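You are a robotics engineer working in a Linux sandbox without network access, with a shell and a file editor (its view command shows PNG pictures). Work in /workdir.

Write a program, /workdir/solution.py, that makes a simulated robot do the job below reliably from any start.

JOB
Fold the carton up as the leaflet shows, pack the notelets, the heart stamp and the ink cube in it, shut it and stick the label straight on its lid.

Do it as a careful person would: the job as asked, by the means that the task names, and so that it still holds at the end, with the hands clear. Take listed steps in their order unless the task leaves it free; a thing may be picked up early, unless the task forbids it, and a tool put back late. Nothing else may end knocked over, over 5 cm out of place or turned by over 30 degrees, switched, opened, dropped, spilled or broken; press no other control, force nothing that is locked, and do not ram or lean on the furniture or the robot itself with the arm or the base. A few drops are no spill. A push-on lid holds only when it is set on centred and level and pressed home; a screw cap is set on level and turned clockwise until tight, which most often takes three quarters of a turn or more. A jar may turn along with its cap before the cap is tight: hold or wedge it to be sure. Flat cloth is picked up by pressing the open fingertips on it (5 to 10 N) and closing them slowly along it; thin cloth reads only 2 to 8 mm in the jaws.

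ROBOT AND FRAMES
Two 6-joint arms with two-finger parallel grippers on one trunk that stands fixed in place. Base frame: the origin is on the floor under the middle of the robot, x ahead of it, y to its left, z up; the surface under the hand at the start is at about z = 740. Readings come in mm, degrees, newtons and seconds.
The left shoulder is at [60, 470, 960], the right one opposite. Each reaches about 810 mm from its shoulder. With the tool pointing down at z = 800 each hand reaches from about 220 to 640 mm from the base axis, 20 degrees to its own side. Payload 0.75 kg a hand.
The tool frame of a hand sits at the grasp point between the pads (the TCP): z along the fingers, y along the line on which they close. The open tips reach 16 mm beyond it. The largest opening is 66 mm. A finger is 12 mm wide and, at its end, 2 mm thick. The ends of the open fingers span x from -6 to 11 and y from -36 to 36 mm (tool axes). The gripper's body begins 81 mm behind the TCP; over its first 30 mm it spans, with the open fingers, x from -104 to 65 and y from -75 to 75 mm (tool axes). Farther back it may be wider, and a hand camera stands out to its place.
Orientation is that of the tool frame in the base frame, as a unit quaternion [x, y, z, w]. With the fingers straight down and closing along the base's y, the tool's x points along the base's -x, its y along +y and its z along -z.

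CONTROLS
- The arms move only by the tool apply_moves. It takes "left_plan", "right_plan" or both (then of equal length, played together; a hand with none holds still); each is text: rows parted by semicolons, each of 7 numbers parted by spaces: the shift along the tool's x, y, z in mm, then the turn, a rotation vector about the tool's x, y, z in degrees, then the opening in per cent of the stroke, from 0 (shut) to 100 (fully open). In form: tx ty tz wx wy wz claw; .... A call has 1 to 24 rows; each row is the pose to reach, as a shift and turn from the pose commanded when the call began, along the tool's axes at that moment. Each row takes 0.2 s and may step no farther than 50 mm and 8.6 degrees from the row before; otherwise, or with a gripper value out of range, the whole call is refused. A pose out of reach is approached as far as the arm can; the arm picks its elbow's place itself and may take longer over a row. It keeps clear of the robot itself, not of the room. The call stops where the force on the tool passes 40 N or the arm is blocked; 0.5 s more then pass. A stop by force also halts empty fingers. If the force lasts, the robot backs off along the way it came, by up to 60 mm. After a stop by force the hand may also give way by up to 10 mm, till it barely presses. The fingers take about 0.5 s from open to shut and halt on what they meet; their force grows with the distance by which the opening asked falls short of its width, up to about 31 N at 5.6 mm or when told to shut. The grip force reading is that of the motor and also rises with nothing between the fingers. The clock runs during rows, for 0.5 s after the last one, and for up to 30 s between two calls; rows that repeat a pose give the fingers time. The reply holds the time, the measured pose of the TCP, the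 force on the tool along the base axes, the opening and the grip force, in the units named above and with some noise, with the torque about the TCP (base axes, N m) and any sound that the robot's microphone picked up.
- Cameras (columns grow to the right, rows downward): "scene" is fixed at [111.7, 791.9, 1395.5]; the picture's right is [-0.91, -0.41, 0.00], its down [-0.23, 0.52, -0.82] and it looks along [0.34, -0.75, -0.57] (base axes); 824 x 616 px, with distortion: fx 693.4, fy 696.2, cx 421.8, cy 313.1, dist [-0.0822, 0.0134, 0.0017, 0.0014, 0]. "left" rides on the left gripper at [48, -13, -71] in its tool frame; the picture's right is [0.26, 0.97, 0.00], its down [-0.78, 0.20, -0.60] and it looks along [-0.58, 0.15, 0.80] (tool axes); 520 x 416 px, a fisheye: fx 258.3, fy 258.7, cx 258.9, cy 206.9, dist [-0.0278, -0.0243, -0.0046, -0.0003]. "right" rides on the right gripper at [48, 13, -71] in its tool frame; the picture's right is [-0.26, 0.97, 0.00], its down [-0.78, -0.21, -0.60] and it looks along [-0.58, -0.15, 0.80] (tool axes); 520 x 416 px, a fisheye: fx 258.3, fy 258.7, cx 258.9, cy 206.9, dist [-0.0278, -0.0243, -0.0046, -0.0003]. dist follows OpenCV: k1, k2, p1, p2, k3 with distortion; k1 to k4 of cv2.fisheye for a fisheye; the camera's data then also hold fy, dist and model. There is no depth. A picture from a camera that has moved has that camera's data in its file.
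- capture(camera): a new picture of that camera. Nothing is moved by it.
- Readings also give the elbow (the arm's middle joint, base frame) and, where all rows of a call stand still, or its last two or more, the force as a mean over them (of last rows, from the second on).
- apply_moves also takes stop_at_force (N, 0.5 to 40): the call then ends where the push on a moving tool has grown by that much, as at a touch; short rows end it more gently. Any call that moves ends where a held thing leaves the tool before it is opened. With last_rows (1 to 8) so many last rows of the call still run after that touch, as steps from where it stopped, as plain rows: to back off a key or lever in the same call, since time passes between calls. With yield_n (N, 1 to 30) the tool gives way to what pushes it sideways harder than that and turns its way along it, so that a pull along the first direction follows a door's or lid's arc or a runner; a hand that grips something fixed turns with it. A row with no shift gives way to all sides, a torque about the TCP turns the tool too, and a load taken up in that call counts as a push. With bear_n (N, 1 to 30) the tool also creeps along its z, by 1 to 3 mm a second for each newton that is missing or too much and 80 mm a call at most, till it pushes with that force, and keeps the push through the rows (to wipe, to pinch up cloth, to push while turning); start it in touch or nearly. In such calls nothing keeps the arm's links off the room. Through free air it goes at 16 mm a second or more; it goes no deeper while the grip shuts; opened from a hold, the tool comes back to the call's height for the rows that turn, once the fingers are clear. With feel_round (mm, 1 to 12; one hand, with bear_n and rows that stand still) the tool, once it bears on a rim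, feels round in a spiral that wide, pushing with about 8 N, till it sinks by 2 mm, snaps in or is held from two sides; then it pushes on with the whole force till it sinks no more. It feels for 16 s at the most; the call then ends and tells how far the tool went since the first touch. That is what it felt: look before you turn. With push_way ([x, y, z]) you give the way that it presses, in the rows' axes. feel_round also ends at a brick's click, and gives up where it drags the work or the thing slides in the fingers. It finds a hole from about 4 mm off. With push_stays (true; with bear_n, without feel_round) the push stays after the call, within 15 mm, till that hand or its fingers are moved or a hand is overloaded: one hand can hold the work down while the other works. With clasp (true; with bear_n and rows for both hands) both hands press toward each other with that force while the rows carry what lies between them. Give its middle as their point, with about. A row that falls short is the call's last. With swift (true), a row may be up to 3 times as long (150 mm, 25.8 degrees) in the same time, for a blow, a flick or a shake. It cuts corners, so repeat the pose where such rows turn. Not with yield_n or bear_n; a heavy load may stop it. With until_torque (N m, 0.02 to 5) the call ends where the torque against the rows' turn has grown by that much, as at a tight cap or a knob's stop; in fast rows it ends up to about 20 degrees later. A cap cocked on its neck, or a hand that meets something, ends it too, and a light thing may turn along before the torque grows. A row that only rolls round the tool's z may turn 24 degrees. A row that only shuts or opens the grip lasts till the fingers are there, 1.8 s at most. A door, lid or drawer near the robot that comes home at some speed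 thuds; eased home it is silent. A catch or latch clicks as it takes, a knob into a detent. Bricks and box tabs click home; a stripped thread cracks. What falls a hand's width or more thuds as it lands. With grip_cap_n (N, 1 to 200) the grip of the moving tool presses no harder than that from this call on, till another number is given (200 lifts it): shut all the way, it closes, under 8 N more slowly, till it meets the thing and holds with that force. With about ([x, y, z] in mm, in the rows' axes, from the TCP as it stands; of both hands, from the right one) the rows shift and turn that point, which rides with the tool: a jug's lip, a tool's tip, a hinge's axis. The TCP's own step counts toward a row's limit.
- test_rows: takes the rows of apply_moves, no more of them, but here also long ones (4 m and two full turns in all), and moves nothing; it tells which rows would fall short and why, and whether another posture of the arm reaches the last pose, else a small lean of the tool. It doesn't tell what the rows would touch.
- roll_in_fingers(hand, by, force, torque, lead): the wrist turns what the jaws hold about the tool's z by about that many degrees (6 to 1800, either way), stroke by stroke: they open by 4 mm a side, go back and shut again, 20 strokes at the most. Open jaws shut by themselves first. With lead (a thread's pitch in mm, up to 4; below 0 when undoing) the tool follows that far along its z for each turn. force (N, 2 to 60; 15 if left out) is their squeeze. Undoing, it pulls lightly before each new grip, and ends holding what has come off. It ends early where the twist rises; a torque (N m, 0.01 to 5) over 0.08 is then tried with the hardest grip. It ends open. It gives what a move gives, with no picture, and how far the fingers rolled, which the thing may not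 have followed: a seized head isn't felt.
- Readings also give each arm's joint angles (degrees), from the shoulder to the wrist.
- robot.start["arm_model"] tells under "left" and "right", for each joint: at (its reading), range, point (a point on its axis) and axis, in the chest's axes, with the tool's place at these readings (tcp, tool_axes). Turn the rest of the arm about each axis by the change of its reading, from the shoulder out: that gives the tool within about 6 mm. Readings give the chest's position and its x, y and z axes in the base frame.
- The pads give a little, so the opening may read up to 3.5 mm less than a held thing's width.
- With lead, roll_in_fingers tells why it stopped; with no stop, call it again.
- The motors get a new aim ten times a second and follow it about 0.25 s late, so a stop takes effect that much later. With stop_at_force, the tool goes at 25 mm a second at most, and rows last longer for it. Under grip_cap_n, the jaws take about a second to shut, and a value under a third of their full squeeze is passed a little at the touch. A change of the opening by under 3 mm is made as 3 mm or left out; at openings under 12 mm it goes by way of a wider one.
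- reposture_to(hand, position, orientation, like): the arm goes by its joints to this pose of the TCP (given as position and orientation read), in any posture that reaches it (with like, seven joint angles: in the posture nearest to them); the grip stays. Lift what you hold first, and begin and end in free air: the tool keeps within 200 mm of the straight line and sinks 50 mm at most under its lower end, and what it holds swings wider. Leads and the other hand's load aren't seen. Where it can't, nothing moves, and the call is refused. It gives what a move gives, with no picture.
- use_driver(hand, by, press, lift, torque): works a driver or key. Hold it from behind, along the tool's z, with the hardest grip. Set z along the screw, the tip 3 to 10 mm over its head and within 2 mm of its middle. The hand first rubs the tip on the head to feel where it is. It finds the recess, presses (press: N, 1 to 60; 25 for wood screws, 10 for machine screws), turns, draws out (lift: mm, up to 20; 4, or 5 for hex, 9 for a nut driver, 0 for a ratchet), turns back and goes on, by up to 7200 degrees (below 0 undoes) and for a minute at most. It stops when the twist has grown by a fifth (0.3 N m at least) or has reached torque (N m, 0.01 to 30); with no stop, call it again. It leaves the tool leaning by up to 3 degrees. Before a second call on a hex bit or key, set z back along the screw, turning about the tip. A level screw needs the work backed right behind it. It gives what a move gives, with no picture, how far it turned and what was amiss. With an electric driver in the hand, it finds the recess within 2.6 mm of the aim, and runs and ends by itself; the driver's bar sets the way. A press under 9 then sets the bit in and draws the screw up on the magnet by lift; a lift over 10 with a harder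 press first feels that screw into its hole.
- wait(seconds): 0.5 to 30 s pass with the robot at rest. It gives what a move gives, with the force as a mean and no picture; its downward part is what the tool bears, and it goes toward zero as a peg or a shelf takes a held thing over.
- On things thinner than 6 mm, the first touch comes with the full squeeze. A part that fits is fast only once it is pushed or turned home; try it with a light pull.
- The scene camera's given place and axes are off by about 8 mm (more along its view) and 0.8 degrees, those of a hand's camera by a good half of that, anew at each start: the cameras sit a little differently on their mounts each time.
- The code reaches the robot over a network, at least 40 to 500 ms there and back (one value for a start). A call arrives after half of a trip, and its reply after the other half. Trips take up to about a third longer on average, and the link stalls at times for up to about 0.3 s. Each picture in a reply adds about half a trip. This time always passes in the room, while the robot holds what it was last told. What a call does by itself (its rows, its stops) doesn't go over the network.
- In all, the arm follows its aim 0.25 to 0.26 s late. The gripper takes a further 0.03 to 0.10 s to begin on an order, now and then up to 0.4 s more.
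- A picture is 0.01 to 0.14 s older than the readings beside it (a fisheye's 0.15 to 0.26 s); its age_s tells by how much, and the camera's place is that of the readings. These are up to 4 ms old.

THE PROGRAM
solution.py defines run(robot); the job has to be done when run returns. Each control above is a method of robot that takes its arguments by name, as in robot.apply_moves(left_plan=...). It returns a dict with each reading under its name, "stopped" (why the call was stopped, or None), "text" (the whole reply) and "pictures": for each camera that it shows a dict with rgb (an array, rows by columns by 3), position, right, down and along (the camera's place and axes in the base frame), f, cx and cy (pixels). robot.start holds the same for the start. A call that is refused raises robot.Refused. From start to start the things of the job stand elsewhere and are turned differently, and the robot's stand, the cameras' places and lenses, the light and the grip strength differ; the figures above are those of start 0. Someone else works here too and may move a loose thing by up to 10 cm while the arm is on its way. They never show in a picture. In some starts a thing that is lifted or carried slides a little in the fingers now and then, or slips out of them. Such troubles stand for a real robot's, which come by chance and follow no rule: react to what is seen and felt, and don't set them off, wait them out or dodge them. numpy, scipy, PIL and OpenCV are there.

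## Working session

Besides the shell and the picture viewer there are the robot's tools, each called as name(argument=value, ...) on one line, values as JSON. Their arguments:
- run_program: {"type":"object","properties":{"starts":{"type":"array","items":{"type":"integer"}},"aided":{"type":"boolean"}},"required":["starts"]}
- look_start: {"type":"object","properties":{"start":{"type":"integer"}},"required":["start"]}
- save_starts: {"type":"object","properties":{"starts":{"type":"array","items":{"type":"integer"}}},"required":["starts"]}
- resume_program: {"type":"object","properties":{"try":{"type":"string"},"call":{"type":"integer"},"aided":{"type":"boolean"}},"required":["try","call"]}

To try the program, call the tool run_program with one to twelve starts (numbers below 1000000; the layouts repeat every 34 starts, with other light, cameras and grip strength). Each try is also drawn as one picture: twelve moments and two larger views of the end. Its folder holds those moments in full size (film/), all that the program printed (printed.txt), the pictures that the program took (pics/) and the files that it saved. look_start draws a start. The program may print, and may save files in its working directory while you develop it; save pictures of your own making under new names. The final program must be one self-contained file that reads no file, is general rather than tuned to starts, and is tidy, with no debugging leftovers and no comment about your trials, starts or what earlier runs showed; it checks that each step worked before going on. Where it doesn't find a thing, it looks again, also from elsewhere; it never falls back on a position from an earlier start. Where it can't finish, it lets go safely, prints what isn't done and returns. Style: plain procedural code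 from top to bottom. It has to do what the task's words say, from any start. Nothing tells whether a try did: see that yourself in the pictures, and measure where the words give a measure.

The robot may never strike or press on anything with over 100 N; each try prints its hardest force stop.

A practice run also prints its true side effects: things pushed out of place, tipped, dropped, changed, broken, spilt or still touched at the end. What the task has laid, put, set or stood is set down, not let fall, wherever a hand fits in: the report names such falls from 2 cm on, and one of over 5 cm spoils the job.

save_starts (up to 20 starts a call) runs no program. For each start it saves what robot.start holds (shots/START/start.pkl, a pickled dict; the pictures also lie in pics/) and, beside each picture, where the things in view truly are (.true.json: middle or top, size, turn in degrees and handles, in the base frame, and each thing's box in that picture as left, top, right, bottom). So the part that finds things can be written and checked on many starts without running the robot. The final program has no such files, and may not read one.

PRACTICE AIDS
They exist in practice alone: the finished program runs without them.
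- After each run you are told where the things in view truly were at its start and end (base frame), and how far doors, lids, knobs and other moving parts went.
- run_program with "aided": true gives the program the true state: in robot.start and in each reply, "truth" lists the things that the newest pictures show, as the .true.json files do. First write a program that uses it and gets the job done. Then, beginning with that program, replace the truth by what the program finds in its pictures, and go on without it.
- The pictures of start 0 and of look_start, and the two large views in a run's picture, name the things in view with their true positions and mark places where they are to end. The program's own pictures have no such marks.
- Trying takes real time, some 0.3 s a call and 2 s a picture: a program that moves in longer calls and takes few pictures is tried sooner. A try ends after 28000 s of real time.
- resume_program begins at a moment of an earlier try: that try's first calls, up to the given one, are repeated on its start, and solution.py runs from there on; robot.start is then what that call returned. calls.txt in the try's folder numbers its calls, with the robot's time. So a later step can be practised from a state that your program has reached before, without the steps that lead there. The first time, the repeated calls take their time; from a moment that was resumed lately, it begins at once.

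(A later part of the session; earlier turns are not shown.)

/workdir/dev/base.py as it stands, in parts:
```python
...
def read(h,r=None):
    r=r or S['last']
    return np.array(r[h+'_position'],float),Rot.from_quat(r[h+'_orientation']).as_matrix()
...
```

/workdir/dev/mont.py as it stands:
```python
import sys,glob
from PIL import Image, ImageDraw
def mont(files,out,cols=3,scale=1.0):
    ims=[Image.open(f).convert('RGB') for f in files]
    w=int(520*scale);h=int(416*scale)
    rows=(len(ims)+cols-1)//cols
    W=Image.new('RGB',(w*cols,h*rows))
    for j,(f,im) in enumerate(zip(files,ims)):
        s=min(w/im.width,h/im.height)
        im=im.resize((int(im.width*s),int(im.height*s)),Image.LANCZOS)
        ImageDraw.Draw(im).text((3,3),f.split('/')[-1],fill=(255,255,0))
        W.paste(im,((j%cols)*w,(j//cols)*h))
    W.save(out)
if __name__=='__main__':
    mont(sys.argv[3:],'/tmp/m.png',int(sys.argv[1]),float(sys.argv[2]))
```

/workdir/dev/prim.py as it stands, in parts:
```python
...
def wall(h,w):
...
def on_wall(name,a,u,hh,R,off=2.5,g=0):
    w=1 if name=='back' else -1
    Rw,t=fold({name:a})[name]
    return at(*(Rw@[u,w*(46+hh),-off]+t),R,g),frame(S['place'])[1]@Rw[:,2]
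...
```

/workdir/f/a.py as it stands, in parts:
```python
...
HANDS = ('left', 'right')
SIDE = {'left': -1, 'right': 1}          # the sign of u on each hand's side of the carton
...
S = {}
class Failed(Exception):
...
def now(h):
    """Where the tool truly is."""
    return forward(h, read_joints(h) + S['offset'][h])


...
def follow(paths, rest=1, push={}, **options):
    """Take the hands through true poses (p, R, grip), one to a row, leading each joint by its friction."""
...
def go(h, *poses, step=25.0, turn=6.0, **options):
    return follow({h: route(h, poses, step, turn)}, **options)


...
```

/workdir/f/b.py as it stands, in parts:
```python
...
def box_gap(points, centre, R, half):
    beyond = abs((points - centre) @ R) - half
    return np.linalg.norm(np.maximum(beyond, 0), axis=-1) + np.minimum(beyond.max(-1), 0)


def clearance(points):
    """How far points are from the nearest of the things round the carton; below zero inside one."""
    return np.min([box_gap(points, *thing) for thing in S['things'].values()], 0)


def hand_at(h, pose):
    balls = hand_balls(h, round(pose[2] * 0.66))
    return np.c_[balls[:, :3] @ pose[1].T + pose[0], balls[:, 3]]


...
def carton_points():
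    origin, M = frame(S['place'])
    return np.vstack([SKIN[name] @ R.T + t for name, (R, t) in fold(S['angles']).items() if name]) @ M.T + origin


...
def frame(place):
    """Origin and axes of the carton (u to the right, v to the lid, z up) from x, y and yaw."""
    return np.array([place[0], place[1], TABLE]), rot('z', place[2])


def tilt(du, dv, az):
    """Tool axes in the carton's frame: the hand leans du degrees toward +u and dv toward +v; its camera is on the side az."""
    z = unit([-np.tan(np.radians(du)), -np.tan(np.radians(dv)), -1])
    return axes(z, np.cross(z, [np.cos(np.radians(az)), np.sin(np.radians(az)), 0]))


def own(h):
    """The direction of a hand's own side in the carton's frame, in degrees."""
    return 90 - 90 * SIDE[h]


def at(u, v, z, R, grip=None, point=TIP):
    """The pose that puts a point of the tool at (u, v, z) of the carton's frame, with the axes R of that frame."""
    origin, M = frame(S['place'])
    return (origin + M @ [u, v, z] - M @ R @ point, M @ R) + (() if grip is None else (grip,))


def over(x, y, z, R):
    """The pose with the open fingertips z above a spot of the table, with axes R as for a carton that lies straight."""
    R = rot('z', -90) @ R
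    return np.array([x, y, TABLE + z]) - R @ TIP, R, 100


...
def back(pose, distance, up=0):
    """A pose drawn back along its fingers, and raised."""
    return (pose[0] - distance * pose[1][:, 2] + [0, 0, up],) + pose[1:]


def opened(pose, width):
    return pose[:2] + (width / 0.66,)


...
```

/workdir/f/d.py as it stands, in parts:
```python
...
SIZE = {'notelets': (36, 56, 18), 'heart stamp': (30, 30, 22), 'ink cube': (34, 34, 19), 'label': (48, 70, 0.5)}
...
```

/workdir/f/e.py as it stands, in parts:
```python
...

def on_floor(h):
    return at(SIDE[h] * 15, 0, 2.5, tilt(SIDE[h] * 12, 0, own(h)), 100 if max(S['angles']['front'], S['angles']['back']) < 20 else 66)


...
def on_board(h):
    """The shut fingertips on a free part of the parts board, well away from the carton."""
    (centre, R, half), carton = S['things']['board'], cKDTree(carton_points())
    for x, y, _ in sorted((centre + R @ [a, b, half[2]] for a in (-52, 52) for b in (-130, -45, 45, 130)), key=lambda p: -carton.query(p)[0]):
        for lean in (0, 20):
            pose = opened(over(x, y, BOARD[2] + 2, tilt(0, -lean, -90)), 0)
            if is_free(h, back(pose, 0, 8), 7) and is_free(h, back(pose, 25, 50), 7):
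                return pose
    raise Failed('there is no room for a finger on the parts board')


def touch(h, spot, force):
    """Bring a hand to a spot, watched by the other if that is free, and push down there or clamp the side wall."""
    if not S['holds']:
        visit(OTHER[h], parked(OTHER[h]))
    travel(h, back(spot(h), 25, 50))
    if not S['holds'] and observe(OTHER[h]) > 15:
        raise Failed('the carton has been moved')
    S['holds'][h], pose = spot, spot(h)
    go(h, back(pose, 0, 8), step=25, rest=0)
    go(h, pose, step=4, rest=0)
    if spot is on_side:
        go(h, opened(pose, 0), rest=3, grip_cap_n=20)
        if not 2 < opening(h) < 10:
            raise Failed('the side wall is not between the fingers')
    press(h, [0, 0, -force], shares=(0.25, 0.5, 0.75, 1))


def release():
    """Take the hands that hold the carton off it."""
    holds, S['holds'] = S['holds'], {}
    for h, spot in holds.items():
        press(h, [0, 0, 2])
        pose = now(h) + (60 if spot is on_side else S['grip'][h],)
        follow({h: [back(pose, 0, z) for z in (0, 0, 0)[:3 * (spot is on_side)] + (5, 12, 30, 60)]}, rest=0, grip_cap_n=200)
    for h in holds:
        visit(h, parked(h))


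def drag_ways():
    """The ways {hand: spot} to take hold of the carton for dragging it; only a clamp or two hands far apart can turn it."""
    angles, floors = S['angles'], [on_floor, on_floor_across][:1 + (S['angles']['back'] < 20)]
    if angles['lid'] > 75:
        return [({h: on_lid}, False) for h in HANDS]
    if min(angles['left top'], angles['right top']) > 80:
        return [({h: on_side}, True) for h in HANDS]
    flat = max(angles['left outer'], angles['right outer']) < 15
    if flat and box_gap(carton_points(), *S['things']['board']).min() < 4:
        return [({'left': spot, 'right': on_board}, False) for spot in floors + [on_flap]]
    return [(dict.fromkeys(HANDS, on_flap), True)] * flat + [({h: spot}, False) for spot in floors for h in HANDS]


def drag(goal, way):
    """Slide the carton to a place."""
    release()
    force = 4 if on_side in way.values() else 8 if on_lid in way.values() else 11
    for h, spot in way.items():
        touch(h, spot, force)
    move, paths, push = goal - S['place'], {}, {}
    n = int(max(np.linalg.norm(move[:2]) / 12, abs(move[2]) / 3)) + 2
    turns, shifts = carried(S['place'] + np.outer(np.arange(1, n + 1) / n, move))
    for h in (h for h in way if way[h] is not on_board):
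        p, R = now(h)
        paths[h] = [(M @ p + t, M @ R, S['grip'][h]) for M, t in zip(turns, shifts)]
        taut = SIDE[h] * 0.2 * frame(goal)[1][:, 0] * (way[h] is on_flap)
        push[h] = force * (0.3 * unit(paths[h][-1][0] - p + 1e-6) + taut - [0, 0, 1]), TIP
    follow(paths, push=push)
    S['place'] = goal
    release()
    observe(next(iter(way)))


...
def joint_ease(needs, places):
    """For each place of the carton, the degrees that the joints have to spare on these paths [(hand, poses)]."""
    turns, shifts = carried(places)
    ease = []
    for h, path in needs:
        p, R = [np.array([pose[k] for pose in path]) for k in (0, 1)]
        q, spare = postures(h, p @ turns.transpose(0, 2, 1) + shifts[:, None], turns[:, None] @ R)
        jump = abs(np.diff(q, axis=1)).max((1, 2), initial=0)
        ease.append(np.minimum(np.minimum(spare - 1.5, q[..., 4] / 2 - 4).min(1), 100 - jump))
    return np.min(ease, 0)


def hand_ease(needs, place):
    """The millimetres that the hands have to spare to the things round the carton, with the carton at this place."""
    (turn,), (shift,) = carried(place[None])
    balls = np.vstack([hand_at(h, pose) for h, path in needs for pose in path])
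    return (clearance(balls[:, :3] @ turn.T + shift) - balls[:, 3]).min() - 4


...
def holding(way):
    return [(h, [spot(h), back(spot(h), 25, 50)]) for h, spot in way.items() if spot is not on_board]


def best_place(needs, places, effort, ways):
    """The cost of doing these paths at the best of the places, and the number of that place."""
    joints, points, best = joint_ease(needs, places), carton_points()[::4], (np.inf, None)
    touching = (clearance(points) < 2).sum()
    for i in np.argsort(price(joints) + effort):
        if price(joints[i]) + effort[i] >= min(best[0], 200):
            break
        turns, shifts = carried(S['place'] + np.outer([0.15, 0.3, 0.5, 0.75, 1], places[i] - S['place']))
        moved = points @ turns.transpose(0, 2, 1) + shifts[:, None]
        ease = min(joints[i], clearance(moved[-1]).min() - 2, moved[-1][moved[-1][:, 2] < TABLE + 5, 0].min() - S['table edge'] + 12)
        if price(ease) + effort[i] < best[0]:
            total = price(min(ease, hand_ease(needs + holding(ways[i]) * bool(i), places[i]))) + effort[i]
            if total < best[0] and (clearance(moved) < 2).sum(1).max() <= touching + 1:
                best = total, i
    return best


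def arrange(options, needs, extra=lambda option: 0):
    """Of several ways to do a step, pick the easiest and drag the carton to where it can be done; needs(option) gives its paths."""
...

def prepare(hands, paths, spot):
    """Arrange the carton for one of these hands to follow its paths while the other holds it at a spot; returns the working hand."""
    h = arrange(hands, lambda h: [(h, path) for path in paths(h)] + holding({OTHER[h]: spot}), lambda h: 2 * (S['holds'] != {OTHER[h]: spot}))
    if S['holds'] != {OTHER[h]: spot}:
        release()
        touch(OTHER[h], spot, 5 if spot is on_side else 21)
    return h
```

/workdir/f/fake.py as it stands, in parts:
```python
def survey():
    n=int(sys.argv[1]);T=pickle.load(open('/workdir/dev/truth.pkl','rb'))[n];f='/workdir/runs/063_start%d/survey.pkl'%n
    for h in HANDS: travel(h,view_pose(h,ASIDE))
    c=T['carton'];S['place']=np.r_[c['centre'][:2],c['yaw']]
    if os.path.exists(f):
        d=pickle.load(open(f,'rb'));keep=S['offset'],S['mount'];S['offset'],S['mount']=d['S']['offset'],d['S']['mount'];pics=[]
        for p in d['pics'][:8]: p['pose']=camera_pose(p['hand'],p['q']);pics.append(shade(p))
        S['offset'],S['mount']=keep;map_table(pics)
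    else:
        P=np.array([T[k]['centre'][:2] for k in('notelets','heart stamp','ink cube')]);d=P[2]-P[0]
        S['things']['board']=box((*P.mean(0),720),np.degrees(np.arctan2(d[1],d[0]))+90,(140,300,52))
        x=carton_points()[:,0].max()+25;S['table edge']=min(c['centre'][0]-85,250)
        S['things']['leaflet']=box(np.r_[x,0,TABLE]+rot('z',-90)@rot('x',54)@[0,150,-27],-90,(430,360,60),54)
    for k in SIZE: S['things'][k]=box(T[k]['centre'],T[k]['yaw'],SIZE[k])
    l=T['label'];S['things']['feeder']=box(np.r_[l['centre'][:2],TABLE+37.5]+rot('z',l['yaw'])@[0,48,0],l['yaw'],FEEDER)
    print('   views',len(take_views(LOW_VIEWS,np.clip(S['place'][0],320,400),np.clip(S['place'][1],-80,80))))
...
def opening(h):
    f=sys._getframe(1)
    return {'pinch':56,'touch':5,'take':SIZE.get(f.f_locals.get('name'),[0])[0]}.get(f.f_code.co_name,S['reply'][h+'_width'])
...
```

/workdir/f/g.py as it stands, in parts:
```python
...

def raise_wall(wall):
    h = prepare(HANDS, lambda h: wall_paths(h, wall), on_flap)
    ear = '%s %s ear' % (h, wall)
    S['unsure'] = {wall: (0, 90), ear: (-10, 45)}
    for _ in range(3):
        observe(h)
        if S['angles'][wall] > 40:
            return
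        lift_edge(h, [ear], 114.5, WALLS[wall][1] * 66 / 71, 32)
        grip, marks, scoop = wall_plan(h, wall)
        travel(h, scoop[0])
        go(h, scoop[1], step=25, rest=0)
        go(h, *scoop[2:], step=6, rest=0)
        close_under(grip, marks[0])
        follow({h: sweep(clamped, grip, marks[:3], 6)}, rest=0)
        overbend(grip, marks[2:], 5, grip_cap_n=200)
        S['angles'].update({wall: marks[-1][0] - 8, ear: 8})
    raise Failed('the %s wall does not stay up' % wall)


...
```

run_program(starts=[65,56,45,47], aided=true)

```text
start 65: the program crashed; ended at 123 s after 65 calls; force stops 0; side effects: none; picture: runs/065_start65/film.png
truly, at the start (base frame, mm): carton middle [363.0, 65.0, 741.0], turned -106.0 degrees; notelets middle [319.0, -191.0, 756.0], turned -67.0 degrees; carton inside top [367.0, 64.0, 742.0], turned -106.0 degrees; heart stamp middle [408.0, -171.0, 758.0], turned -78.0 degrees; ink cube middle [479.0, -131.0, 757.0], turned -65.0 degrees; label middle [402.0, 399.0, 815.0], turned -60.0 degrees; gift box parts board middle [400.0, -164.0, 744.0], turned -71.0 degrees; carton left outer wall middle [390.0, 163.0, 741.0], turned to -0.0 degrees (shut 90.0, open 0.0); carton left wall top middle [397.0, 189.0, 741.0], turned to -0.0 degrees (shut 90.0, open 0.0); carton left inner wall middle [405.0, 215.0, 741.0], turned to -0.0 degrees (shut 90.0, open 0.0); carton left front ear middle [321.0, 173.0, 741.0], turned to -0.0 degrees (shut 90.0, open 0.0); carton right inner wall middle [322.0, -84.0, 741.0], turned to -0.0 degrees (shut 90.0, open 0.0); carton left back ear middle [455.0, 136.0, 741.0], turned to 0.0 degrees (shut 90.0, open 0.0); carton right wall top middle [329.0, -58.0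, 741.0], turned to -0.0 degrees (shut 90.0, open 0.0); carton front wall middle [295.0, 84.0, 741.0], turned to -0.0 degrees (shut 90.0, open 0.0); carton right back ear middle [405.0, -43.0, 741.0], turned to 0.0 degrees (shut 90.0, open 0.0)
truly, at the end (base frame, mm): carton middle [353.0, 116.0, 741.0], turned -113.0 degrees; notelets middle [307.0, -185.0, 756.0], turned -58.0 degrees; carton inside top [357.0, 114.0, 742.0], turned -113.0 degrees; heart stamp middle [391.0, -151.0, 758.0], turned -69.0 degrees; ink cube middle [455.0, -101.0, 757.0], turned -56.0 degrees; label middle [402.0, 399.0, 815.0], turned -60.0 degrees; carton right inner wall middle [293.0, -27.0, 741.0], turned to -0.0 degrees (shut 90.0, open 0.0); carton left inner wall middle [413.0, 259.0, 741.0], turned to -0.0 degrees (shut 90.0, open 0.0); carton right wall top middle [304.0, -2.0, 741.0], turned to 0.0 degrees (shut 90.0, open 0.0); carton left wall top middle [403.0, 234.0, 741.0], turned to -0.0 degrees (shut 90.0, open 0.0); label feeder middle [443.0, 423.0, 777.0], turned -60.0 degrees; carton right outer wall middle [314.0, 23.0, 741.0], turned to 0.1 degrees (shut 90.0, open 0.0); carton right back ear middle [381.0, 4.0, 741.0], turned to 0.1 degrees (shut 90.0, open 0.0); carton left outer wall middle [392.0, 209.0, 741.0], turned to 0.1 degrees (shut 90.0, open 0.0); gift box parts board middle [382.0, -145.0, 744.0], turned -62.0 degrees; carton left front ear middle [325.0, 228.0, 741.0], turned to 0.0 degrees (shut 90.0, open 0.0)
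truly, parts that move: carton left outer wall turns from 90 (shut) to 0 (open) degrees: -0 at the start, -0 to 0.1 on the way, 0.1 at the end; carton left wall top turns from 90 (shut) to 0 (open) degrees: -0 at the start, -0 to -0 on the way, -0 at the end; carton left inner wall turns from 90 (shut) to 0 (open) degrees: -0 at the start, -0 to -0 on the way, -0 at the end; carton left front ear turns from 90 (shut) to 0 (open) degrees: -0 at the start, -0 to -0 on the way, 0 at the end; carton right inner wall turns from 90 (shut) to 0 (open) degrees: -0 at the start, -0 to -0 on the way, -0 at the end; carton left back ear turns from 90 (shut) to 0 (open) degrees: 0 at the start, 0 to 0 on the way, 0 at the end; carton right wall top turns from 90 (shut) to 0 (open) degrees: -0 at the start, -0 to -0 on the way, 0 at the end; carton front wall turns from 90 (shut) to 0 (open) degrees: -0 at the start, -0 to 0.2 on the way, 0.2 at the end
#0 survey call 0 t 0
   cal [8] misfit 0.3 [ 362.2   64.8 -105.7] e [-0.8 -0.4 -0.2]
   cal [13] misfit 0.5 [ 363.3   64.9 -105.7] e [ 0.3 -0.3 -0.2]
#1 raise_wall back call 45 t 80
   drag [ 363.   65. -106.] -> [ 356.  120. -106.] l:floor r:board cost 5
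Traceback (most recent call last):
  File "solution.py", line 2056, in run
    try: _run(Spy(robot))
         ~~~~^^^^^^^^^^^^
  File "solution.py", line 1941, in run
    insist(*steps[0][1:])
    ~~~~~~^^^^^^^^^^^^^^^
  File "solution.py", line 2045, in insist
    _insist(step,*a)
    ~~~~~~~^^^^^^^^^
  File "solution.py", line 1904, in insist
    step(*arguments)
    ~~~~^^^^^^^^^^^^
  File "solution.py", line 1365, in raise_wall
    h = prepare(HANDS, lambda h: wall_paths(h, wall), on_flap)
  File "solution.py", line 1243, in prepare
    h = arrange(hands, lambda h: [(h, path) for path in paths(h)] + holding({OTHER[h]: spot}), lambda h: 2 * (S['holds'] != {OTHER[h]: spot}))
  File "solution.py", line 1227, in arrange
    (places, effort, ways), best = drag_plans(), (200, None, None)
                                   ~~~~~~~~~~^^
  File "solution.py", line 1193, in drag_plans
    ways, efforts = drag_ways(), []
                    ~~~~~~~~~^^
  File "solution.py", line 1134, in drag_ways
    return [(dict.fromkeys(HANDS, on_flap), True)] * flat + [({h: spot}, False) for spot in floors for h in HANDS]
           ~~~~~~~~~~~~~~~~~~~~~~~~~~~~~~~~~~~~~~~~^~~~~~
TypeError: can't multiply sequence by non-int of type 'numpy.bool'

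start 56: the program crashed; ended at 113 s after 61 calls; force stops 0; side effects: none; picture: runs/065_start56/film.png
truly, at the start (base frame, mm): carton middle [246.0, -97.0, 741.0], turned -100.0 degrees; notelets middle [285.0, -418.0, 755.0], turned -120.0 degrees; carton inside top [250.0, -98.0, 742.0], turned -100.0 degrees; heart stamp middle [353.0, -477.0, 757.0], turned -131.0 degrees; ink cube middle [428.0, -509.0, 755.0], turned -118.0 degrees; label middle [311.0, 179.0, 815.0], turned -79.0 degrees; gift box parts board middle [355.0, -465.0, 743.0], turned -124.0 degrees; carton left outer wall middle [263.0, 2.0, 741.0], turned to -0.0 degrees (shut 90.0, open 0.0); carton left wall top middle [267.0, 29.0, 741.0], turned to -0.0 degrees (shut 90.0, open 0.0); carton left back ear middle [329.0, -17.0, 741.0], turned to 0.0 degrees (shut 90.0, open 0.0); carton left inner wall middle [272.0, 55.0, 741.0], turned to -0.0 degrees (shut 90.0, open 0.0); carton left front ear middle [193.0, 6.0, 741.0], turned to -0.0 degrees (shut 90.0, open 0.0); carton back wall middle [316.0, -109.0, 741.0], turned to -0.0 degrees (shut 90.0, open 0.0); carton left lid wing middle [400.0, -37.0, 741.0], turned to 0.0 degrees (shut 90.0, open 0.0); carton front wall middle [176.0, -86.0, 741.0], turned to 0.0 degrees (shut 90.0, open 0.0); carton lid middle [385.0, -121.0, 741.0], turned to -0.0 degrees (shut 90.0, open 0.0)
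truly, at the end (base frame, mm): carton middle [322.0, -125.0, 741.0], turned -99.0 degrees; notelets middle [285.0, -418.0, 755.0], turned -120.0 degrees; carton inside top [326.0, -126.0, 742.0], turned -99.0 degrees; heart stamp middle [353.0, -477.0, 757.0], turned -131.0 degrees; ink cube middle [428.0, -509.0, 755.0], turned -118.0 degrees; label middle [311.0, 179.0, 815.0], turned -79.0 degrees; carton right inner wall middle [298.0, -278.0, 741.0], turned to -0.0 degrees (shut 90.0, open 0.0); carton right wall top middle [302.0, -252.0, 741.0], turned to -0.0 degrees (shut 90.0, open 0.0); label feeder middle [358.0, 188.0, 777.0], turned -79.0 degrees; carton left inner wall middle [346.0, 28.0, 741.0], turned to -0.1 degrees (shut 90.0, open 0.0); carton right outer wall middle [307.0, -225.0, 741.0], turned to 0.1 degrees (shut 90.0, open 0.0); carton left wall top middle [342.0, 1.0, 741.0], turned to -0.2 degrees (shut 90.0, open 0.0); carton left front ear middle [268.0, -23.0, 741.0], turned to 0.0 degrees (shut 90.0, open 0.0); carton right back ear middle [376.0, -228.0, 741.0], turned to 0.2 degrees (shut 90.0, open 0.0); carton left outer wall middle [338.0, -26.0, 741.0], turned to 0.4 degrees (shut 90.0, open 0.0); carton right front ear middle [240.0, -207.0, 741.0], turned to 0.2 degrees (shut 90.0, open 0.0)
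truly, parts that move: carton left outer wall turns from 90 (shut) to 0 (open) degrees: -0 at the start, -0 to 0.4 on the way, 0.4 at the end; carton left wall top turns from 90 (shut) to 0 (open) degrees: -0 at the start, -0.2 to -0 on the way, -0.2 at the end; carton left back ear turns from 90 (shut) to 0 (open) degrees: 0 at the start, 0 to 0.7 on the way, 0.7 at the end; carton left inner wall turns from 90 (shut) to 0 (open) degrees: -0 at the start, -0.1 to -0 on the way, -0.1 at the end; carton left front ear turns from 90 (shut) to 0 (open) degrees: -0 at the start, -0 to -0 on the way, 0 at the end; carton back wall turns from 90 (shut) to 0 (open) degrees: -0 at the start, -0 to 0.1 on the way, 0.1 at the end; carton left lid wing turns from 90 (shut) to 0 (open) degrees: 0 at the start, 0 to 0 on the way, 0 at the end; carton front wall turns from 90 (shut) to 0 (open) degrees: 0 at the start, 0 to 0.4 on the way, 0.4 at the end
#0 survey call 0 t 0
   cal [8] misfit 0.3 [242.6 -97.8 -99.7] e [-3.  -0.4 -0.2]
   cal [14] misfit 0.4 [244.3 -99.  -99.7] e [-1.3 -1.6 -0.2]
#1 raise_wall back call 48 t 82
   drag [ 244.  -99. -100.] -> [ 332. -136. -100.] r:floor_across cost 11
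Traceback (most recent call last):
  File "solution.py", line 2056, in run
    try: _run(Spy(robot))
         ~~~~^^^^^^^^^^^^
  File "solution.py", line 1941, in run
    insist(*steps[0][1:])
    ~~~~~~^^^^^^^^^^^^^^^
  File "solution.py", line 2045, in insist
    _insist(step,*a)
    ~~~~~~~^^^^^^^^^
  File "solution.py", line 1904, in insist
    step(*arguments)
    ~~~~^^^^^^^^^^^^
  File "solution.py", line 1365, in raise_wall
    h = prepare(HANDS, lambda h: wall_paths(h, wall), on_flap)
  File "solution.py", line 1243, in prepare
    h = arrange(hands, lambda h: [(h, path) for path in paths(h)] + holding({OTHER[h]: spot}), lambda h: 2 * (S['holds'] != {OTHER[h]: spot}))
  File "solution.py", line 1227, in arrange
    (places, effort, ways), best = drag_plans(), (200, None, None)
                                   ~~~~~~~~~~^^
  File "solution.py", line 1193, in drag_plans
    ways, efforts = drag_ways(), []
                    ~~~~~~~~~^^
  File "solution.py", line 1134, in drag_ways
    return [(dict.fromkeys(HANDS, on_flap), True)] * flat + [({h: spot}, False) for spot in floors for h in HANDS]
           ~~~~~~~~~~~~~~~~~~~~~~~~~~~~~~~~~~~~~~~~^~~~~~
TypeError: can't multiply sequence by non-int of type 'numpy.bool'

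start 45: the program crashed; ended at 136 s after 68 calls; force stops 0; side effects: none; picture: runs/065_start45/film.png
truly, at the start (base frame, mm): carton middle [362.0, 33.0, 741.0], turned -90.0 degrees; notelets middle [407.0, -319.0, 755.0], turned -87.0 degrees; carton inside top [366.0, 33.0, 742.0], turned -90.0 degrees; heart stamp middle [497.0, -330.0, 757.0], turned -98.0 degrees; ink cube middle [577.0, -316.0, 755.0], turned -85.0 degrees; label middle [378.0, 384.0, 815.0], turned -123.0 degrees; carton left outer wall middle [362.0, 134.0, 741.0], turned to -0.0 degrees (shut 90.0, open 0.0); carton left front ear middle [292.0, 126.0, 741.0], turned to -0.0 degrees (shut 90.0, open 0.0); carton left wall top middle [362.0, 162.0, 741.0], turned to -0.0 degrees (shut 90.0, open 0.0); carton left inner wall middle [362.0, 188.0, 741.0], turned to -0.0 degrees (shut 90.0, open 0.0); carton front wall middle [291.0, 33.0, 741.0], turned to 0.0 degrees (shut 90.0, open 0.0); carton left back ear middle [431.0, 126.0, 741.0], turned to 0.0 degrees (shut 90.0, open 0.0); carton back wall middle [433.0, 33.0, 741.0], turned to -0.0 degrees (shut 90.0, open 0.0); carton left lid wing middle [504.0, 119.0, 741.0], turned to 0.0 degrees (shut 90.0, open 0.0); gift box parts board middle [492.0, -320.0, 743.0], turned -91.0 degrees; carton right front ear middle [292.0, -60.0, 741.0], turned to -0.0 degrees (shut 90.0, open 0.0)
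truly, at the end (base frame, mm): carton middle [348.0, 57.0, 741.0], turned -99.0 degrees; notelets middle [407.0, -319.0, 755.0], turned -87.0 degrees; carton inside top [351.0, 56.0, 742.0], turned -99.0 degrees; heart stamp middle [497.0, -330.0, 757.0], turned -98.0 degrees; ink cube middle [577.0, -316.0, 755.0], turned -85.0 degrees; label middle [378.0, 384.0, 815.0], turned -123.0 degrees; carton right inner wall middle [322.0, -96.0, 741.0], turned to 0.1 degrees (shut 90.0, open 0.0); carton left inner wall middle [373.0, 210.0, 741.0], turned to 0.3 degrees (shut 90.0, open 0.0); label feeder middle [418.0, 358.0, 777.0], turned -123.0 degrees; carton right wall top middle [327.0, -70.0, 741.0], turned to -0.1 degrees (shut 90.0, open 0.0); carton left wall top middle [368.0, 183.0, 741.0], turned to -0.3 degrees (shut 90.0, open 0.0); carton right outer wall middle [331.0, -43.0, 741.0], turned to -0.0 degrees (shut 90.0, open 0.0); carton left outer wall middle [364.0, 156.0, 741.0], turned to 0.0 degrees (shut 90.0, open 0.0); carton right front ear middle [264.0, -24.0, 741.0], turned to 0.0 degrees (shut 90.0, open 0.0); carton right back ear middle [401.0, -46.0, 741.0], turned to 0.0 degrees (shut 90.0, open 0.0); carton left front ear middle [294.0, 160.0, 741.0], turned to 0.0 degrees (shut 90.0, open 0.0)
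truly, parts that move: carton left outer wall turns from 90 (shut) to 0 (open) degrees: -0 at the start, -0 to -0 on the way, 0 at the end; carton left front ear turns from 90 (shut) to 0 (open) degrees: -0 at the start, -0 to -0 on the way, 0 at the end; carton left wall top turns from 90 (shut) to 0 (open) degrees: -0 at the start, -0.3 to -0 on the way, -0.3 at the end; carton left inner wall turns from 90 (shut) to 0 (open) degrees: -0 at the start, -0 to 0.3 on the way, 0.3 at the end; carton front wall turns from 90 (shut) to 0 (open) degrees: 0 at the start, 0 to 0 on the way, 0 at the end; carton left back ear turns from 90 (shut) to 0 (open) degrees: 0 at the start, 0 to 0 on the way, 0 at the end; carton back wall turns from 90 (shut) to 0 (open) degrees: -0 at the start, -0 to -0 on the way, -0 at the end; carton left lid wing turns from 90 (shut) to 0 (open) degrees: 0 at the start, 0 to 0 on the way, 0 at the end
#0 survey call 0 t 0
   cal [8] misfit 0.3 [357.1  29.6 -90.7] e [-4.9 -3.4 -0.7]
   cal [14] misfit 0.3 [359.3  30.  -90.7] e [-2.7 -3.  -0.7]
#1 raise_wall back call 48 t 92
   drag [359.  30. -91.] -> [ 344.   56. -100.] l:flap r:flap cost 6
Traceback (most recent call last):
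  File "solution.py", line 2056, in run
    try: _run(Spy(robot))
         ~~~~^^^^^^^^^^^^
  File "solution.py", line 1941, in run
    insist(*steps[0][1:])
    ~~~~~~^^^^^^^^^^^^^^^
  File "solution.py", line 2045, in insist
    _insist(step,*a)
    ~~~~~~~^^^^^^^^^
  File "solution.py", line 1904, in insist
    step(*arguments)
    ~~~~^^^^^^^^^^^^
  File "solution.py", line 1365, in raise_wall
    h = prepare(HANDS, lambda h: wall_paths(h, wall), on_flap)
  File "solution.py", line 1243, in prepare
    h = arrange(hands, lambda h: [(h, path) for path in paths(h)] + holding({OTHER[h]: spot}), lambda h: 2 * (S['holds'] != {OTHER[h]: spot}))
  File "solution.py", line 1227, in arrange
    (places, effort, ways), best = drag_plans(), (200, None, None)
                                   ~~~~~~~~~~^^
  File "solution.py", line 1193, in drag_plans
    ways, efforts = drag_ways(), []
                    ~~~~~~~~~^^
  File "solution.py", line 1134, in drag_ways
    return [(dict.fromkeys(HANDS, on_flap), True)] * flat + [({h: spot}, False) for spot in floors for h in HANDS]
           ~~~~~~~~~~~~~~~~~~~~~~~~~~~~~~~~~~~~~~~~^~~~~~
TypeError: can't multiply sequence by non-int of type 'numpy.bool'

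start 47: the program crashed; ended at 153 s after 68 calls; force stops 0; side effects: none; picture: runs/065_start47/film.png
truly, at the start (base frame, mm): carton middle [366.0, -27.0, 741.0], turned -68.0 degrees; notelets middle [302.0, -222.0, 757.0], turned -169.0 degrees; carton inside top [369.0, -26.0, 742.0], turned -68.0 degrees; heart stamp middle [303.0, -312.0, 758.0], turned -180.0 degrees; ink cube middle [328.0, -389.0, 756.0], turned -167.0 degrees; label middle [346.0, 416.0, 815.0], turned -120.0 degrees; carton left outer wall middle [328.0, 66.0, 741.0], turned to -0.0 degrees (shut 90.0, open 0.0); carton left wall top middle [318.0, 92.0, 741.0], turned to -0.0 degrees (shut 90.0, open 0.0); carton left back ear middle [396.0, 84.0, 741.0], turned to 0.0 degrees (shut 90.0, open 0.0); carton left inner wall middle [308.0, 116.0, 741.0], turned to -0.0 degrees (shut 90.0, open 0.0); carton left front ear middle [267.0, 33.0, 741.0], turned to -0.0 degrees (shut 90.0, open 0.0); carton back wall middle [432.0, -1.0, 741.0], turned to 0.0 degrees (shut 90.0, open 0.0); carton front wall middle [300.0, -54.0, 741.0], turned to -0.0 degrees (shut 90.0, open 0.0); carton left lid wing middle [466.0, 105.0, 741.0], turned to 0.0 degrees (shut 90.0, open 0.0); carton lid middle [497.0, 25.0, 741.0], turned to -0.0 degrees (shut 90.0, open 0.0); carton right back ear middle [464.0, -88.0, 741.0], turned to -0.0 degrees (shut 90.0, open 0.0)
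truly, at the end (base frame, mm): carton middle [387.0, 36.0, 741.0], turned -70.0 degrees; notelets middle [302.0, -221.0, 755.0], turned -169.0 degrees; carton inside top [390.0, 38.0, 742.0], turned -70.0 degrees; heart stamp middle [303.0, -312.0, 757.0], turned -180.0 degrees; ink cube middle [328.0, -389.0, 755.0], turned -167.0 degrees; label middle [346.0, 416.0, 815.0], turned -120.0 degrees; carton right inner wall middle [440.0, -109.0, 741.0], turned to -0.0 degrees (shut 90.0, open 0.0); carton right wall top middle [431.0, -84.0, 741.0], turned to -0.1 degrees (shut 90.0, open 0.0); carton left inner wall middle [333.0, 182.0, 741.0], turned to -0.0 degrees (shut 90.0, open 0.0); carton right outer wall middle [422.0, -58.0, 741.0], turned to 0.1 degrees (shut 90.0, open 0.0); carton left wall top middle [342.0, 157.0, 741.0], turned to -0.0 degrees (shut 90.0, open 0.0); carton right back ear middle [484.0, -27.0, 741.0], turned to 0.0 degrees (shut 90.0, open 0.0); carton left outer wall middle [352.0, 131.0, 741.0], turned to 0.1 degrees (shut 90.0, open 0.0); carton right front ear middle [354.0, -75.0, 741.0], turned to 0.4 degrees (shut 90.0, open 0.0); carton left back ear middle [419.0, 148.0, 741.0], turned to 0.1 degrees (shut 90.0, open 0.0); carton left front ear middle [290.0, 100.0, 741.0], turned to 0.0 degrees (shut 90.0, open 0.0)
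truly, parts that move: carton left outer wall turns from 90 (shut) to 0 (open) degrees: -0 at the start, -0 to 0.1 on the way, 0.1 at the end; carton left wall top turns from 90 (shut) to 0 (open) degrees: -0 at the start, -0 to -0 on the way, -0 at the end; carton left back ear turns from 90 (shut) to 0 (open) degrees: 0 at the start, 0 to 0.1 on the way, 0.1 at the end; carton left inner wall turns from 90 (shut) to 0 (open) degrees: -0 at the start, -0 to -0 on the way, -0 at the end; carton left front ear turns from 90 (shut) to 0 (open) degrees: -0 at the start, -0 to -0 on the way, 0 at the end; carton back wall turns from 90 (shut) to 0 (open) degrees: 0 at the start, 0 to 0.1 on the way, 0 at the end; carton front wall turns from 90 (shut) to 0 (open) degrees: -0 at the start, -0 to 0.3 on the way, 0.3 at the end; carton left lid wing turns from 90 (shut) to 0 (open) degrees: 0 at the start, 0 to 0.2 on the way, 0.2 at the end
#0 survey call 0 t 0
   cal [8] misfit 0.5 [362.8 -21.7 -67.6] e [-3.   5.5  0.7]
   cal [14] misfit 0.6 [364.1 -22.1 -67.9] e [-1.7  5.1  0.4]
#1 raise_wall back call 48 t 101
   drag [364. -22. -68.] -> [392.  56. -68.] l:floor r:board cost 63
Traceback (most recent call last):
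  File "solution.py", line 2056, in run
    try: _run(Spy(robot))
         ~~~~^^^^^^^^^^^^
  File "solution.py", line 1941, in run
    insist(*steps[0][1:])
    ~~~~~~^^^^^^^^^^^^^^^
  File "solution.py", line 2045, in insist
    _insist(step,*a)
    ~~~~~~~^^^^^^^^^
  File "solution.py", line 1904, in insist
    step(*arguments)
    ~~~~^^^^^^^^^^^^
  File "solution.py", line 1365, in raise_wall
    h = prepare(HANDS, lambda h: wall_paths(h, wall), on_flap)
  File "solution.py", line 1243, in prepare
    h = arrange(hands, lambda h: [(h, path) for path in paths(h)] + holding({OTHER[h]: spot}), lambda h: 2 * (S['holds'] != {OTHER[h]: spot}))
  File "solution.py", line 1227, in arrange
    (places, effort, ways), best = drag_plans(), (200, None, None)
                                   ~~~~~~~~~~^^
  File "solution.py", line 1193, in drag_plans
    ways, efforts = drag_ways(), []
                    ~~~~~~~~~^^
  File "solution.py", line 1134, in drag_ways
    return [(dict.fromkeys(HANDS, on_flap), True)] * flat + [({h: spot}, False) for spot in floors for h in HANDS]
           ~~~~~~~~~~~~~~~~~~~~~~~~~~~~~~~~~~~~~~~~^~~~~~
TypeError: can't multiply sequence by non-int of type 'numpy.bool'
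```

```bash
cd /workdir/runs/065_start65; sed -n '/#1/,$p' log.txt | cut -c1-220; ls pics | grep png | tr '\n' ' '; python3 ../../dev/mont.py 3 1 film/0[6-9]*.png film/1*.png; cat /tmp/allmock.txt
```

```text
#1 raise_wall back call 45 t 80
   drag [ 363.   65. -106.] -> [ 356.  120. -106.] l:floor r:board cost 5
   46 ['touch', 'visit', 'travel']  
   47 ['drag', 'touch', 'travel'] l[-20.1   1.5  77.5] e[0.1 1.5 0.5] w66.1 g0 f[-5.  6.  3.] 
   48 ['look', 'look', 'wait'] l[-19.9   1.8  77.5] e[0.3 1.7 0.5] w66.1 g0 f[-5.  4.  2.] 
 [49] r q0.73 [ 363   64 -106] e[ 0.3 -0.9 -0.2] 
   50 ['drag', 'touch', 'go'] l[-15.    0.4  11.2] e[-0.   0.4  0.7] w66.1 g0 f[-2.  3.  3.] 
   51 ['drag', 'touch', 'go'] l[-14.9   0.6   3.3] e[0.1 0.6 0.8] w66.1 g0 f[-2.  4.  3.] 
   52 ['drag', 'touch', 'press'] l[-15.4   0.4   2.8] e[-0.5 -0.2 -0.5] w65.7 g0 f[ 1. -0.  7.] 
   53 ['drag', 'touch', 'travel'] l[-15.5   0.4   2.7] e[-0.6 -0.3 -0.6] w65.7 g0 f[ 1. -2.  9.] r[324.4  19.4  85.5] e[-1.5  1.   2.3] w0.0 g26 f[ 6.  5. -3.] 
   54 ['drag', 'touch', 'go'] l[-15.5   0.4   2.7] e[-0.6 -0.3 -0.6] w65.7 g0 f[ 1. -1.  9.] r[325.7  18.8  16.9] e[-0.5  0.5  0.9] w0.0 g26 f[1. 1. 4.] 
   55 ['drag', 'touch', 'go'] l[-15.5   0.4   2.7] e[-0.6 -0.3 -0.6] w65.7 g0 f[ 0. -0.  9.] r[325.8  18.8   7.7] e[-0.4  0.6 -0.3] w0.0 g26 f[2. 1. 3.] 
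   56 ['drag', 'touch', 'press'] l[-15.5   0.4   2.7] e[-0.6 -0.3 -0.6] w65.7 g0 f[ 1. -1. 10.] r[325.2  18.8   7.2] e[-0.6  0.  -0.5] w0.0 g26 f[2. 2. 2.] 
   57 ['arrange', 'drag', 'drag'] l[-69.2 -25.1   2.7] e[-2.  -3.4 -0. ] w66.1 g0 f[ 5. -9.  4.] r[325.4  18.6   6.8] e[-0.4 -0.2 -0.9] w0.0 g26 f[0. 1. 1.] 
   58 ['drag', 'release', 'press'] l[-17.6  -3.    2.7] e[-0.1  0.   0. ] w65.7 g0 f[-1.  1. -2.] r[377.2  40.5   6.8] e[-0.3 -0.3 -0.9] w0.0 g26 f[1. 1. 1.] 
   59 ['drag', 'drag', 'release'] l[-16.   -1.9  64. ] e[1.6 1.1 1.2] w66.1 g0 f[ 1. -1. -5.] r[377.4  40.4   6.6] e[-0.  -0.4 -1.1] w0.0 g26 f[1. 2. 1.] 
   60 ['drag', 'release', 'press'] l[-16.3  -2.3  64.4] e[1.3 0.7 1.7] w66.1 g0 f[ 1. -1. -6.] r[377.6  40.2   6.7] e[ 0.2 -0.2  0.1] w0.0 g26 f[-1.  1. -3.] 
   61 ['drag', 'drag', 'release'] l[-16.3  -2.1  64.8] e[1.3 0.9 2.1] w66.1 g0 f[ 1. -2. -5.] r[374.2  41.5  69.6] e[-3.4  1.3  2.9] w0.0 g26 f[ 1.  1. -6.] 
   62 ['release', 'visit', 'travel'] r[373.7  42.1  71.3] e[-3.9  1.9  4.6] w0.0 g25 f[ 3.  2. -4.] 
   63 ['release', 'visit', 'travel']  
   64 ['look', 'look', 'wait']  
 [65] l q0.79 [ 354  116 -113] e[ 1.1 -0.  -0.4] 
000_left.png 000_right.png 000_scene.png 004_right.png 009_left.png 012_left.png 016_left.png 019_left.png 024_right.png 028_right.png 031_right.png 037_left.png 041_left.png 045_left.png 050_right.png 054_right.png 062_right.png 081_left.png 
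```

View /tmp/m.png

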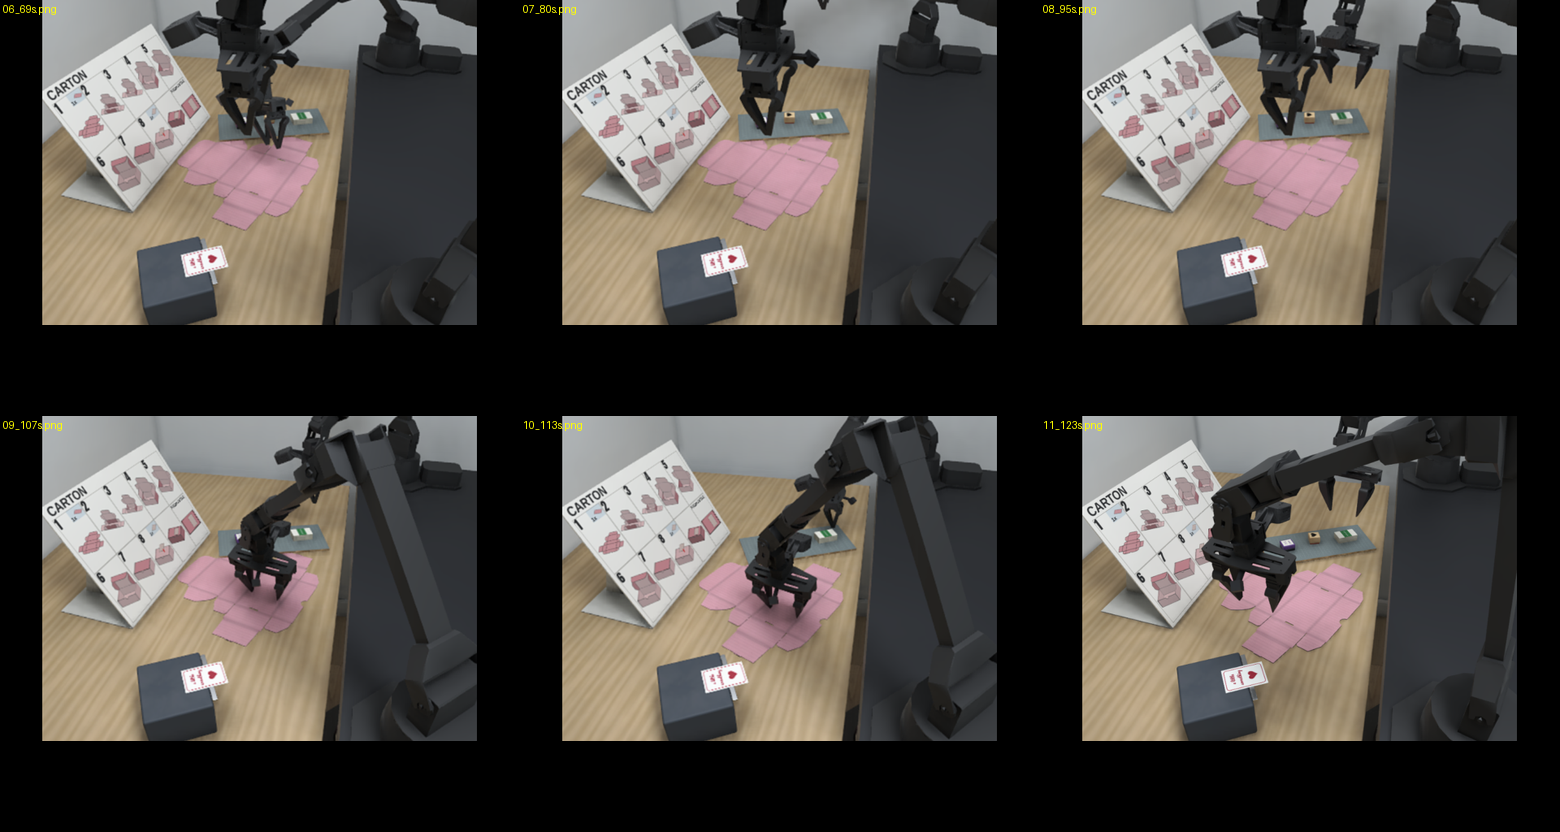

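```bash
cd /workdir/f; pkill -f allmock; pkill -f mock.py; python3 - <<'E'
s=open('e.py').read()
s=s.replace("""    for x, y, _ in sorted((centre + R @ [a, b, half[2]] for a in (-52, 52) for b in (-130, -45, 45, 130)), key=lambda p: -carton.query(p)[0]):
        for lean""","""    spots = sorted(product((-52, 52), (-115, -45, 45, 115)), key=lambda spot: 2 * abs(spot[1]) - carton.query(centre + R @ [*spot, half[2]])[0])
    for x, y, _ in (centre + R @ [*spot, 0] for spot in spots):
        for lean""")
s=s.replace("""    return [(dict.fromkeys(HANDS, on_flap), True)] * flat + [({h: spot}, False) for spot in floors for h in HANDS]""",
"""    ways = [({h: spot}, False) for spot in floors for h in HANDS]
    return ways + [(dict.fromkeys(HANDS, on_flap), True)] if flat else ways""")
s=s.replace("        touch(h, spot, force)\n    move","        touch(h, spot, 18 if spot is on_board else force)\n    move")
s=s.replace("needs + holding(ways[i]) * bool(i)","needs + holding(ways[i] if i else {})")
open('e.py','w').write(s)
E
./b "TROUBLES[1]=2;QUIET=True"; time ./allmock
```

```text
0 drags 6  1102 calls 660 #16 T0/13/0
1 drags 7  1157 calls 690 
2 drags 13  1297 calls 786 
3 drags 6  519 calls 352 #1:58 #2:14 #5 T-7/25/103 #6:7 #7 the right hand does not reach [ 347. -166.  829.]
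4 drags 0  68 calls 46 #1 the carton cannot be brought to a place with room for this
5 drags 1  206 calls 125 #1:158 #2:158 #3 the carton cannot be brought to a place with room for this
6 drags 6  1131 calls 678 #18 T0/21/4
7 drags 8  1123 calls 667 
8 drags 0  68 calls 49 #1 the carton cannot be brought to a place with room for this
9 drags 0  69 calls 46 #1 the carton cannot be brought to a place with room for this
10 drags 5  1069 calls 635 
11 drags 8  1153 calls 686 
12 drags 4  1044 calls 621 #18 T0/21/4
13 drags 9  1198 calls 721 
14 drags 7  1129 calls 678 
15 drags 1  158 calls 104 #1:16 #2 the carton cannot be brought to a place with room for this
16 drags 8  1157 calls 694 
17 drags 0  71 calls 49 #1 the carton cannot be brought to a place with room for this
18 drags 0  65 calls 46 #1 the carton cannot be brought to a place with room for this
19 drags 1  215 calls 146 #1 the left hand does not reach [400.  49. 770.] [ 60.  70.  33. -24.  96.  38.]
20 drags 8  690 calls 445 #10 the carton cannot be brought to a place with room for this
21 drags 5  1103 calls 650 
22 drags 8  686 calls 439 #5:7 #6:15 #10 the carton cannot be brought to a place with room for this
23 drags 7  1136 calls 672 
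24 drags 6  1112 calls 650 
25 drags 6  1110 calls 658 
26 drags 5  1094 calls 634 #17 T0/19/-3 #18 T0/21/-3
27 drags 6  1079 calls 646 
28 drags 8  1129 calls 671 #18 T0/21/4
29 drags 5  1076 calls 642 
30 drags 9  1177 calls 709 #1:10
31 drags 8  1164 calls 696 
32 drags 8  1123 calls 667 
33 drags 0  69 calls 49 #1 the carton cannot be brought to a place with room for this
real	6m24.665s
user	12m3.031s
sys	0m9.979s
```

```bash
cd /workdir/f; python3 - <<'E'
s=open('e.py').read()
s=s.replace('''def on_floor(h):
''','''def on_wall(h):
    return at(SIDE[h] * 32, -46, 32, tilt(SIDE[h] * 15, 0, own(h)), 50)


def on_flap_end(h):
    """The shut fingertips on a side flap, with the hand turned to suit the arm and not the carton."""
    origin, M = frame(S['place'])
    x, y, _ = origin + SIDE[h] * 145 * M[:, 0]
    return opened(over(x, y, 2.5, tilt(SIDE[h] * 12, np.clip((340 - x) / 8, -20, 15), own(h))), 0)


def on_floor(h):
''')
s=s.replace('''    if spot is on_side:
        go(h, opened(pose, 0), rest=3, grip_cap_n=20)
        if not 2 < opening(h) < 10:
            raise Failed('the side wall is not between the fingers')
''','''    if spot in CLAMPS:
        go(h, opened(pose, 0), rest=3, grip_cap_n=20)
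        if spot is on_side and not 2 < opening(h) < 10:
            raise Failed('the side wall is not between the fingers')
''')
s=s.replace("def touch(h, spot, force):\n    \"\"\"Bring a hand to a spot, watched by the other if that is free, and push down there or clamp the side wall.","CLAMPS = (on_side, on_wall)\n\n\ndef touch(h, spot, force):\n    \"\"\"Bring a hand to a spot, watched by the other if that is free, and push down or clamp there.")
s=s.replace("""        pose = now(h) + (60 if spot is on_side else S['grip'][h],)
        follow({h: [back(pose, 0, z) for z in (0, 0, 0)[:3 * (spot is on_side)] + (5, 12, 30, 60)]}""","""        pose = now(h) + (55 if spot in CLAMPS else S['grip'][h],)
        follow({h: [back(pose, 0, z) for z in (0, 0, 0)[:3 * (spot in CLAMPS)] + (5, 12, 30, 60)]}""")
a=s.index('def drag_ways():');b=s.index('def drag(goal, way):')
s=s[:a]+'''def under_board():
    return box_gap(carton_points(), *S['things']['board']).min() < 4


def drag_ways():
    """The ways {hand: spot} to take hold of the carton for dragging it, and whether each can also turn it."""
    angles = S['angles']
    floors = [on_floor, on_floor_across] if angles['back'] < 20 else [on_floor]
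    if angles['lid'] > 75:
        return [({h: on_lid}, False) for h in HANDS]
    if min(angles['left top'], angles['right top']) > 80:
        return [({h: spot}, True) for spot in CLAMPS for h in HANDS]
    if angles['front'] > 80:
        return [({h: on_wall}, True) for h in HANDS] + [({h: on_floor}, False) for h in HANDS]
    if under_board():
        return [({'left': spot, 'right': on_board}, False) for spot in floors + [on_flap_end]]
    return [(dict.fromkeys(HANDS, on_flap_end), True)] + [({h: spot}, False) for spot in floors for h in HANDS]


'''+s[b:]
s=s.replace("""    force = 4 if on_side in way.values() else 8 if on_lid in way.values() else 11
    for h, spot in way.items():
        touch(h, spot, 18 if spot is on_board else force)
""","""    forces = {h: {on_side: 1, on_wall: 1, on_lid: 8, on_board: 18}.get(spot, 11) for h, spot in way.items()}
    for h, spot in way.items():
        touch(h, spot, forces[h])
""")
s=s.replace("""        taut = SIDE[h] * 0.2 * frame(goal)[1][:, 0] * (way[h] is on_flap)
        push[h] = force * (""","""        taut = SIDE[h] * 0.2 * frame(goal)[1][:, 0] * (way[h] is on_flap_end)
        push[h] = forces[h] * (""")
s=s.replace("""    ease = []
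    for h, path in needs:""","""    ease = [np.full(len(places), 99)]
    for h, path in needs:""")
s=s.replace("""    balls = np.vstack([hand_at(h, pose) for h, path in needs for pose in path])
    return (clearance(balls[:, :3] @ turn.T + shift) - balls[:, 3]).min() - 4""","""    balls = np.vstack([np.zeros((0, 4))] + [hand_at(h, pose) for h, path in needs for pose in path])
    return (clearance(balls[:, :3] @ turn.T + shift) - balls[:, 3]).min(initial=99) - 4""")
s=s.replace('''def prepare(hands, paths, spot):''','''def free_carton():
    """Draw the blank out if the parts board lies on it."""
    if under_board():
        arrange([None], lambda _: [])


def prepare(hands, paths, spot):''')
open('e.py','w').write(s)
s=open('g.py').read()
s=s.replace("""def raise_wall(wall):
    h = prepare""","""def raise_wall(wall):
    free_carton()
    h = prepare""")
open('g.py','w').write(s)
s=open('fake.py').read()
s=s.replace("    for k in SIZE: S","    S['angles']={k:np.float64(v) for k,v in S['angles'].items()}\n    for k in SIZE: S")
open('fake.py','w').write(s)
E
./b "STOP=13"; time ./allmock 3 4 5 8 9 15 17 18 19 20 22 33
```

```text
3 drags 8  754 calls 464 
4 drags 0  68 calls 46 #1 the carton cannot be brought to a place with room for this
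5 drags 9  782 calls 478 #6:6
8 drags 8  757 calls 460 
9 drags 4  657 calls 391 
15 drags 8  750 calls 453 #1:16
17 drags 7  741 calls 460 #1:6
18 drags 6  722 calls 441 #1:9
19 drags 1  215 calls 146 #1 the left hand does not reach [400.  49. 770.] [ 60.  70.  33. -24.  96.  38.]
20 drags 10  825 calls 501 
22 drags 9  779 calls 478 #6:11
33 drags 7  742 calls 460 #1:6
real	2m43.289s
user	5m12.680s
sys	0m2.809s
```

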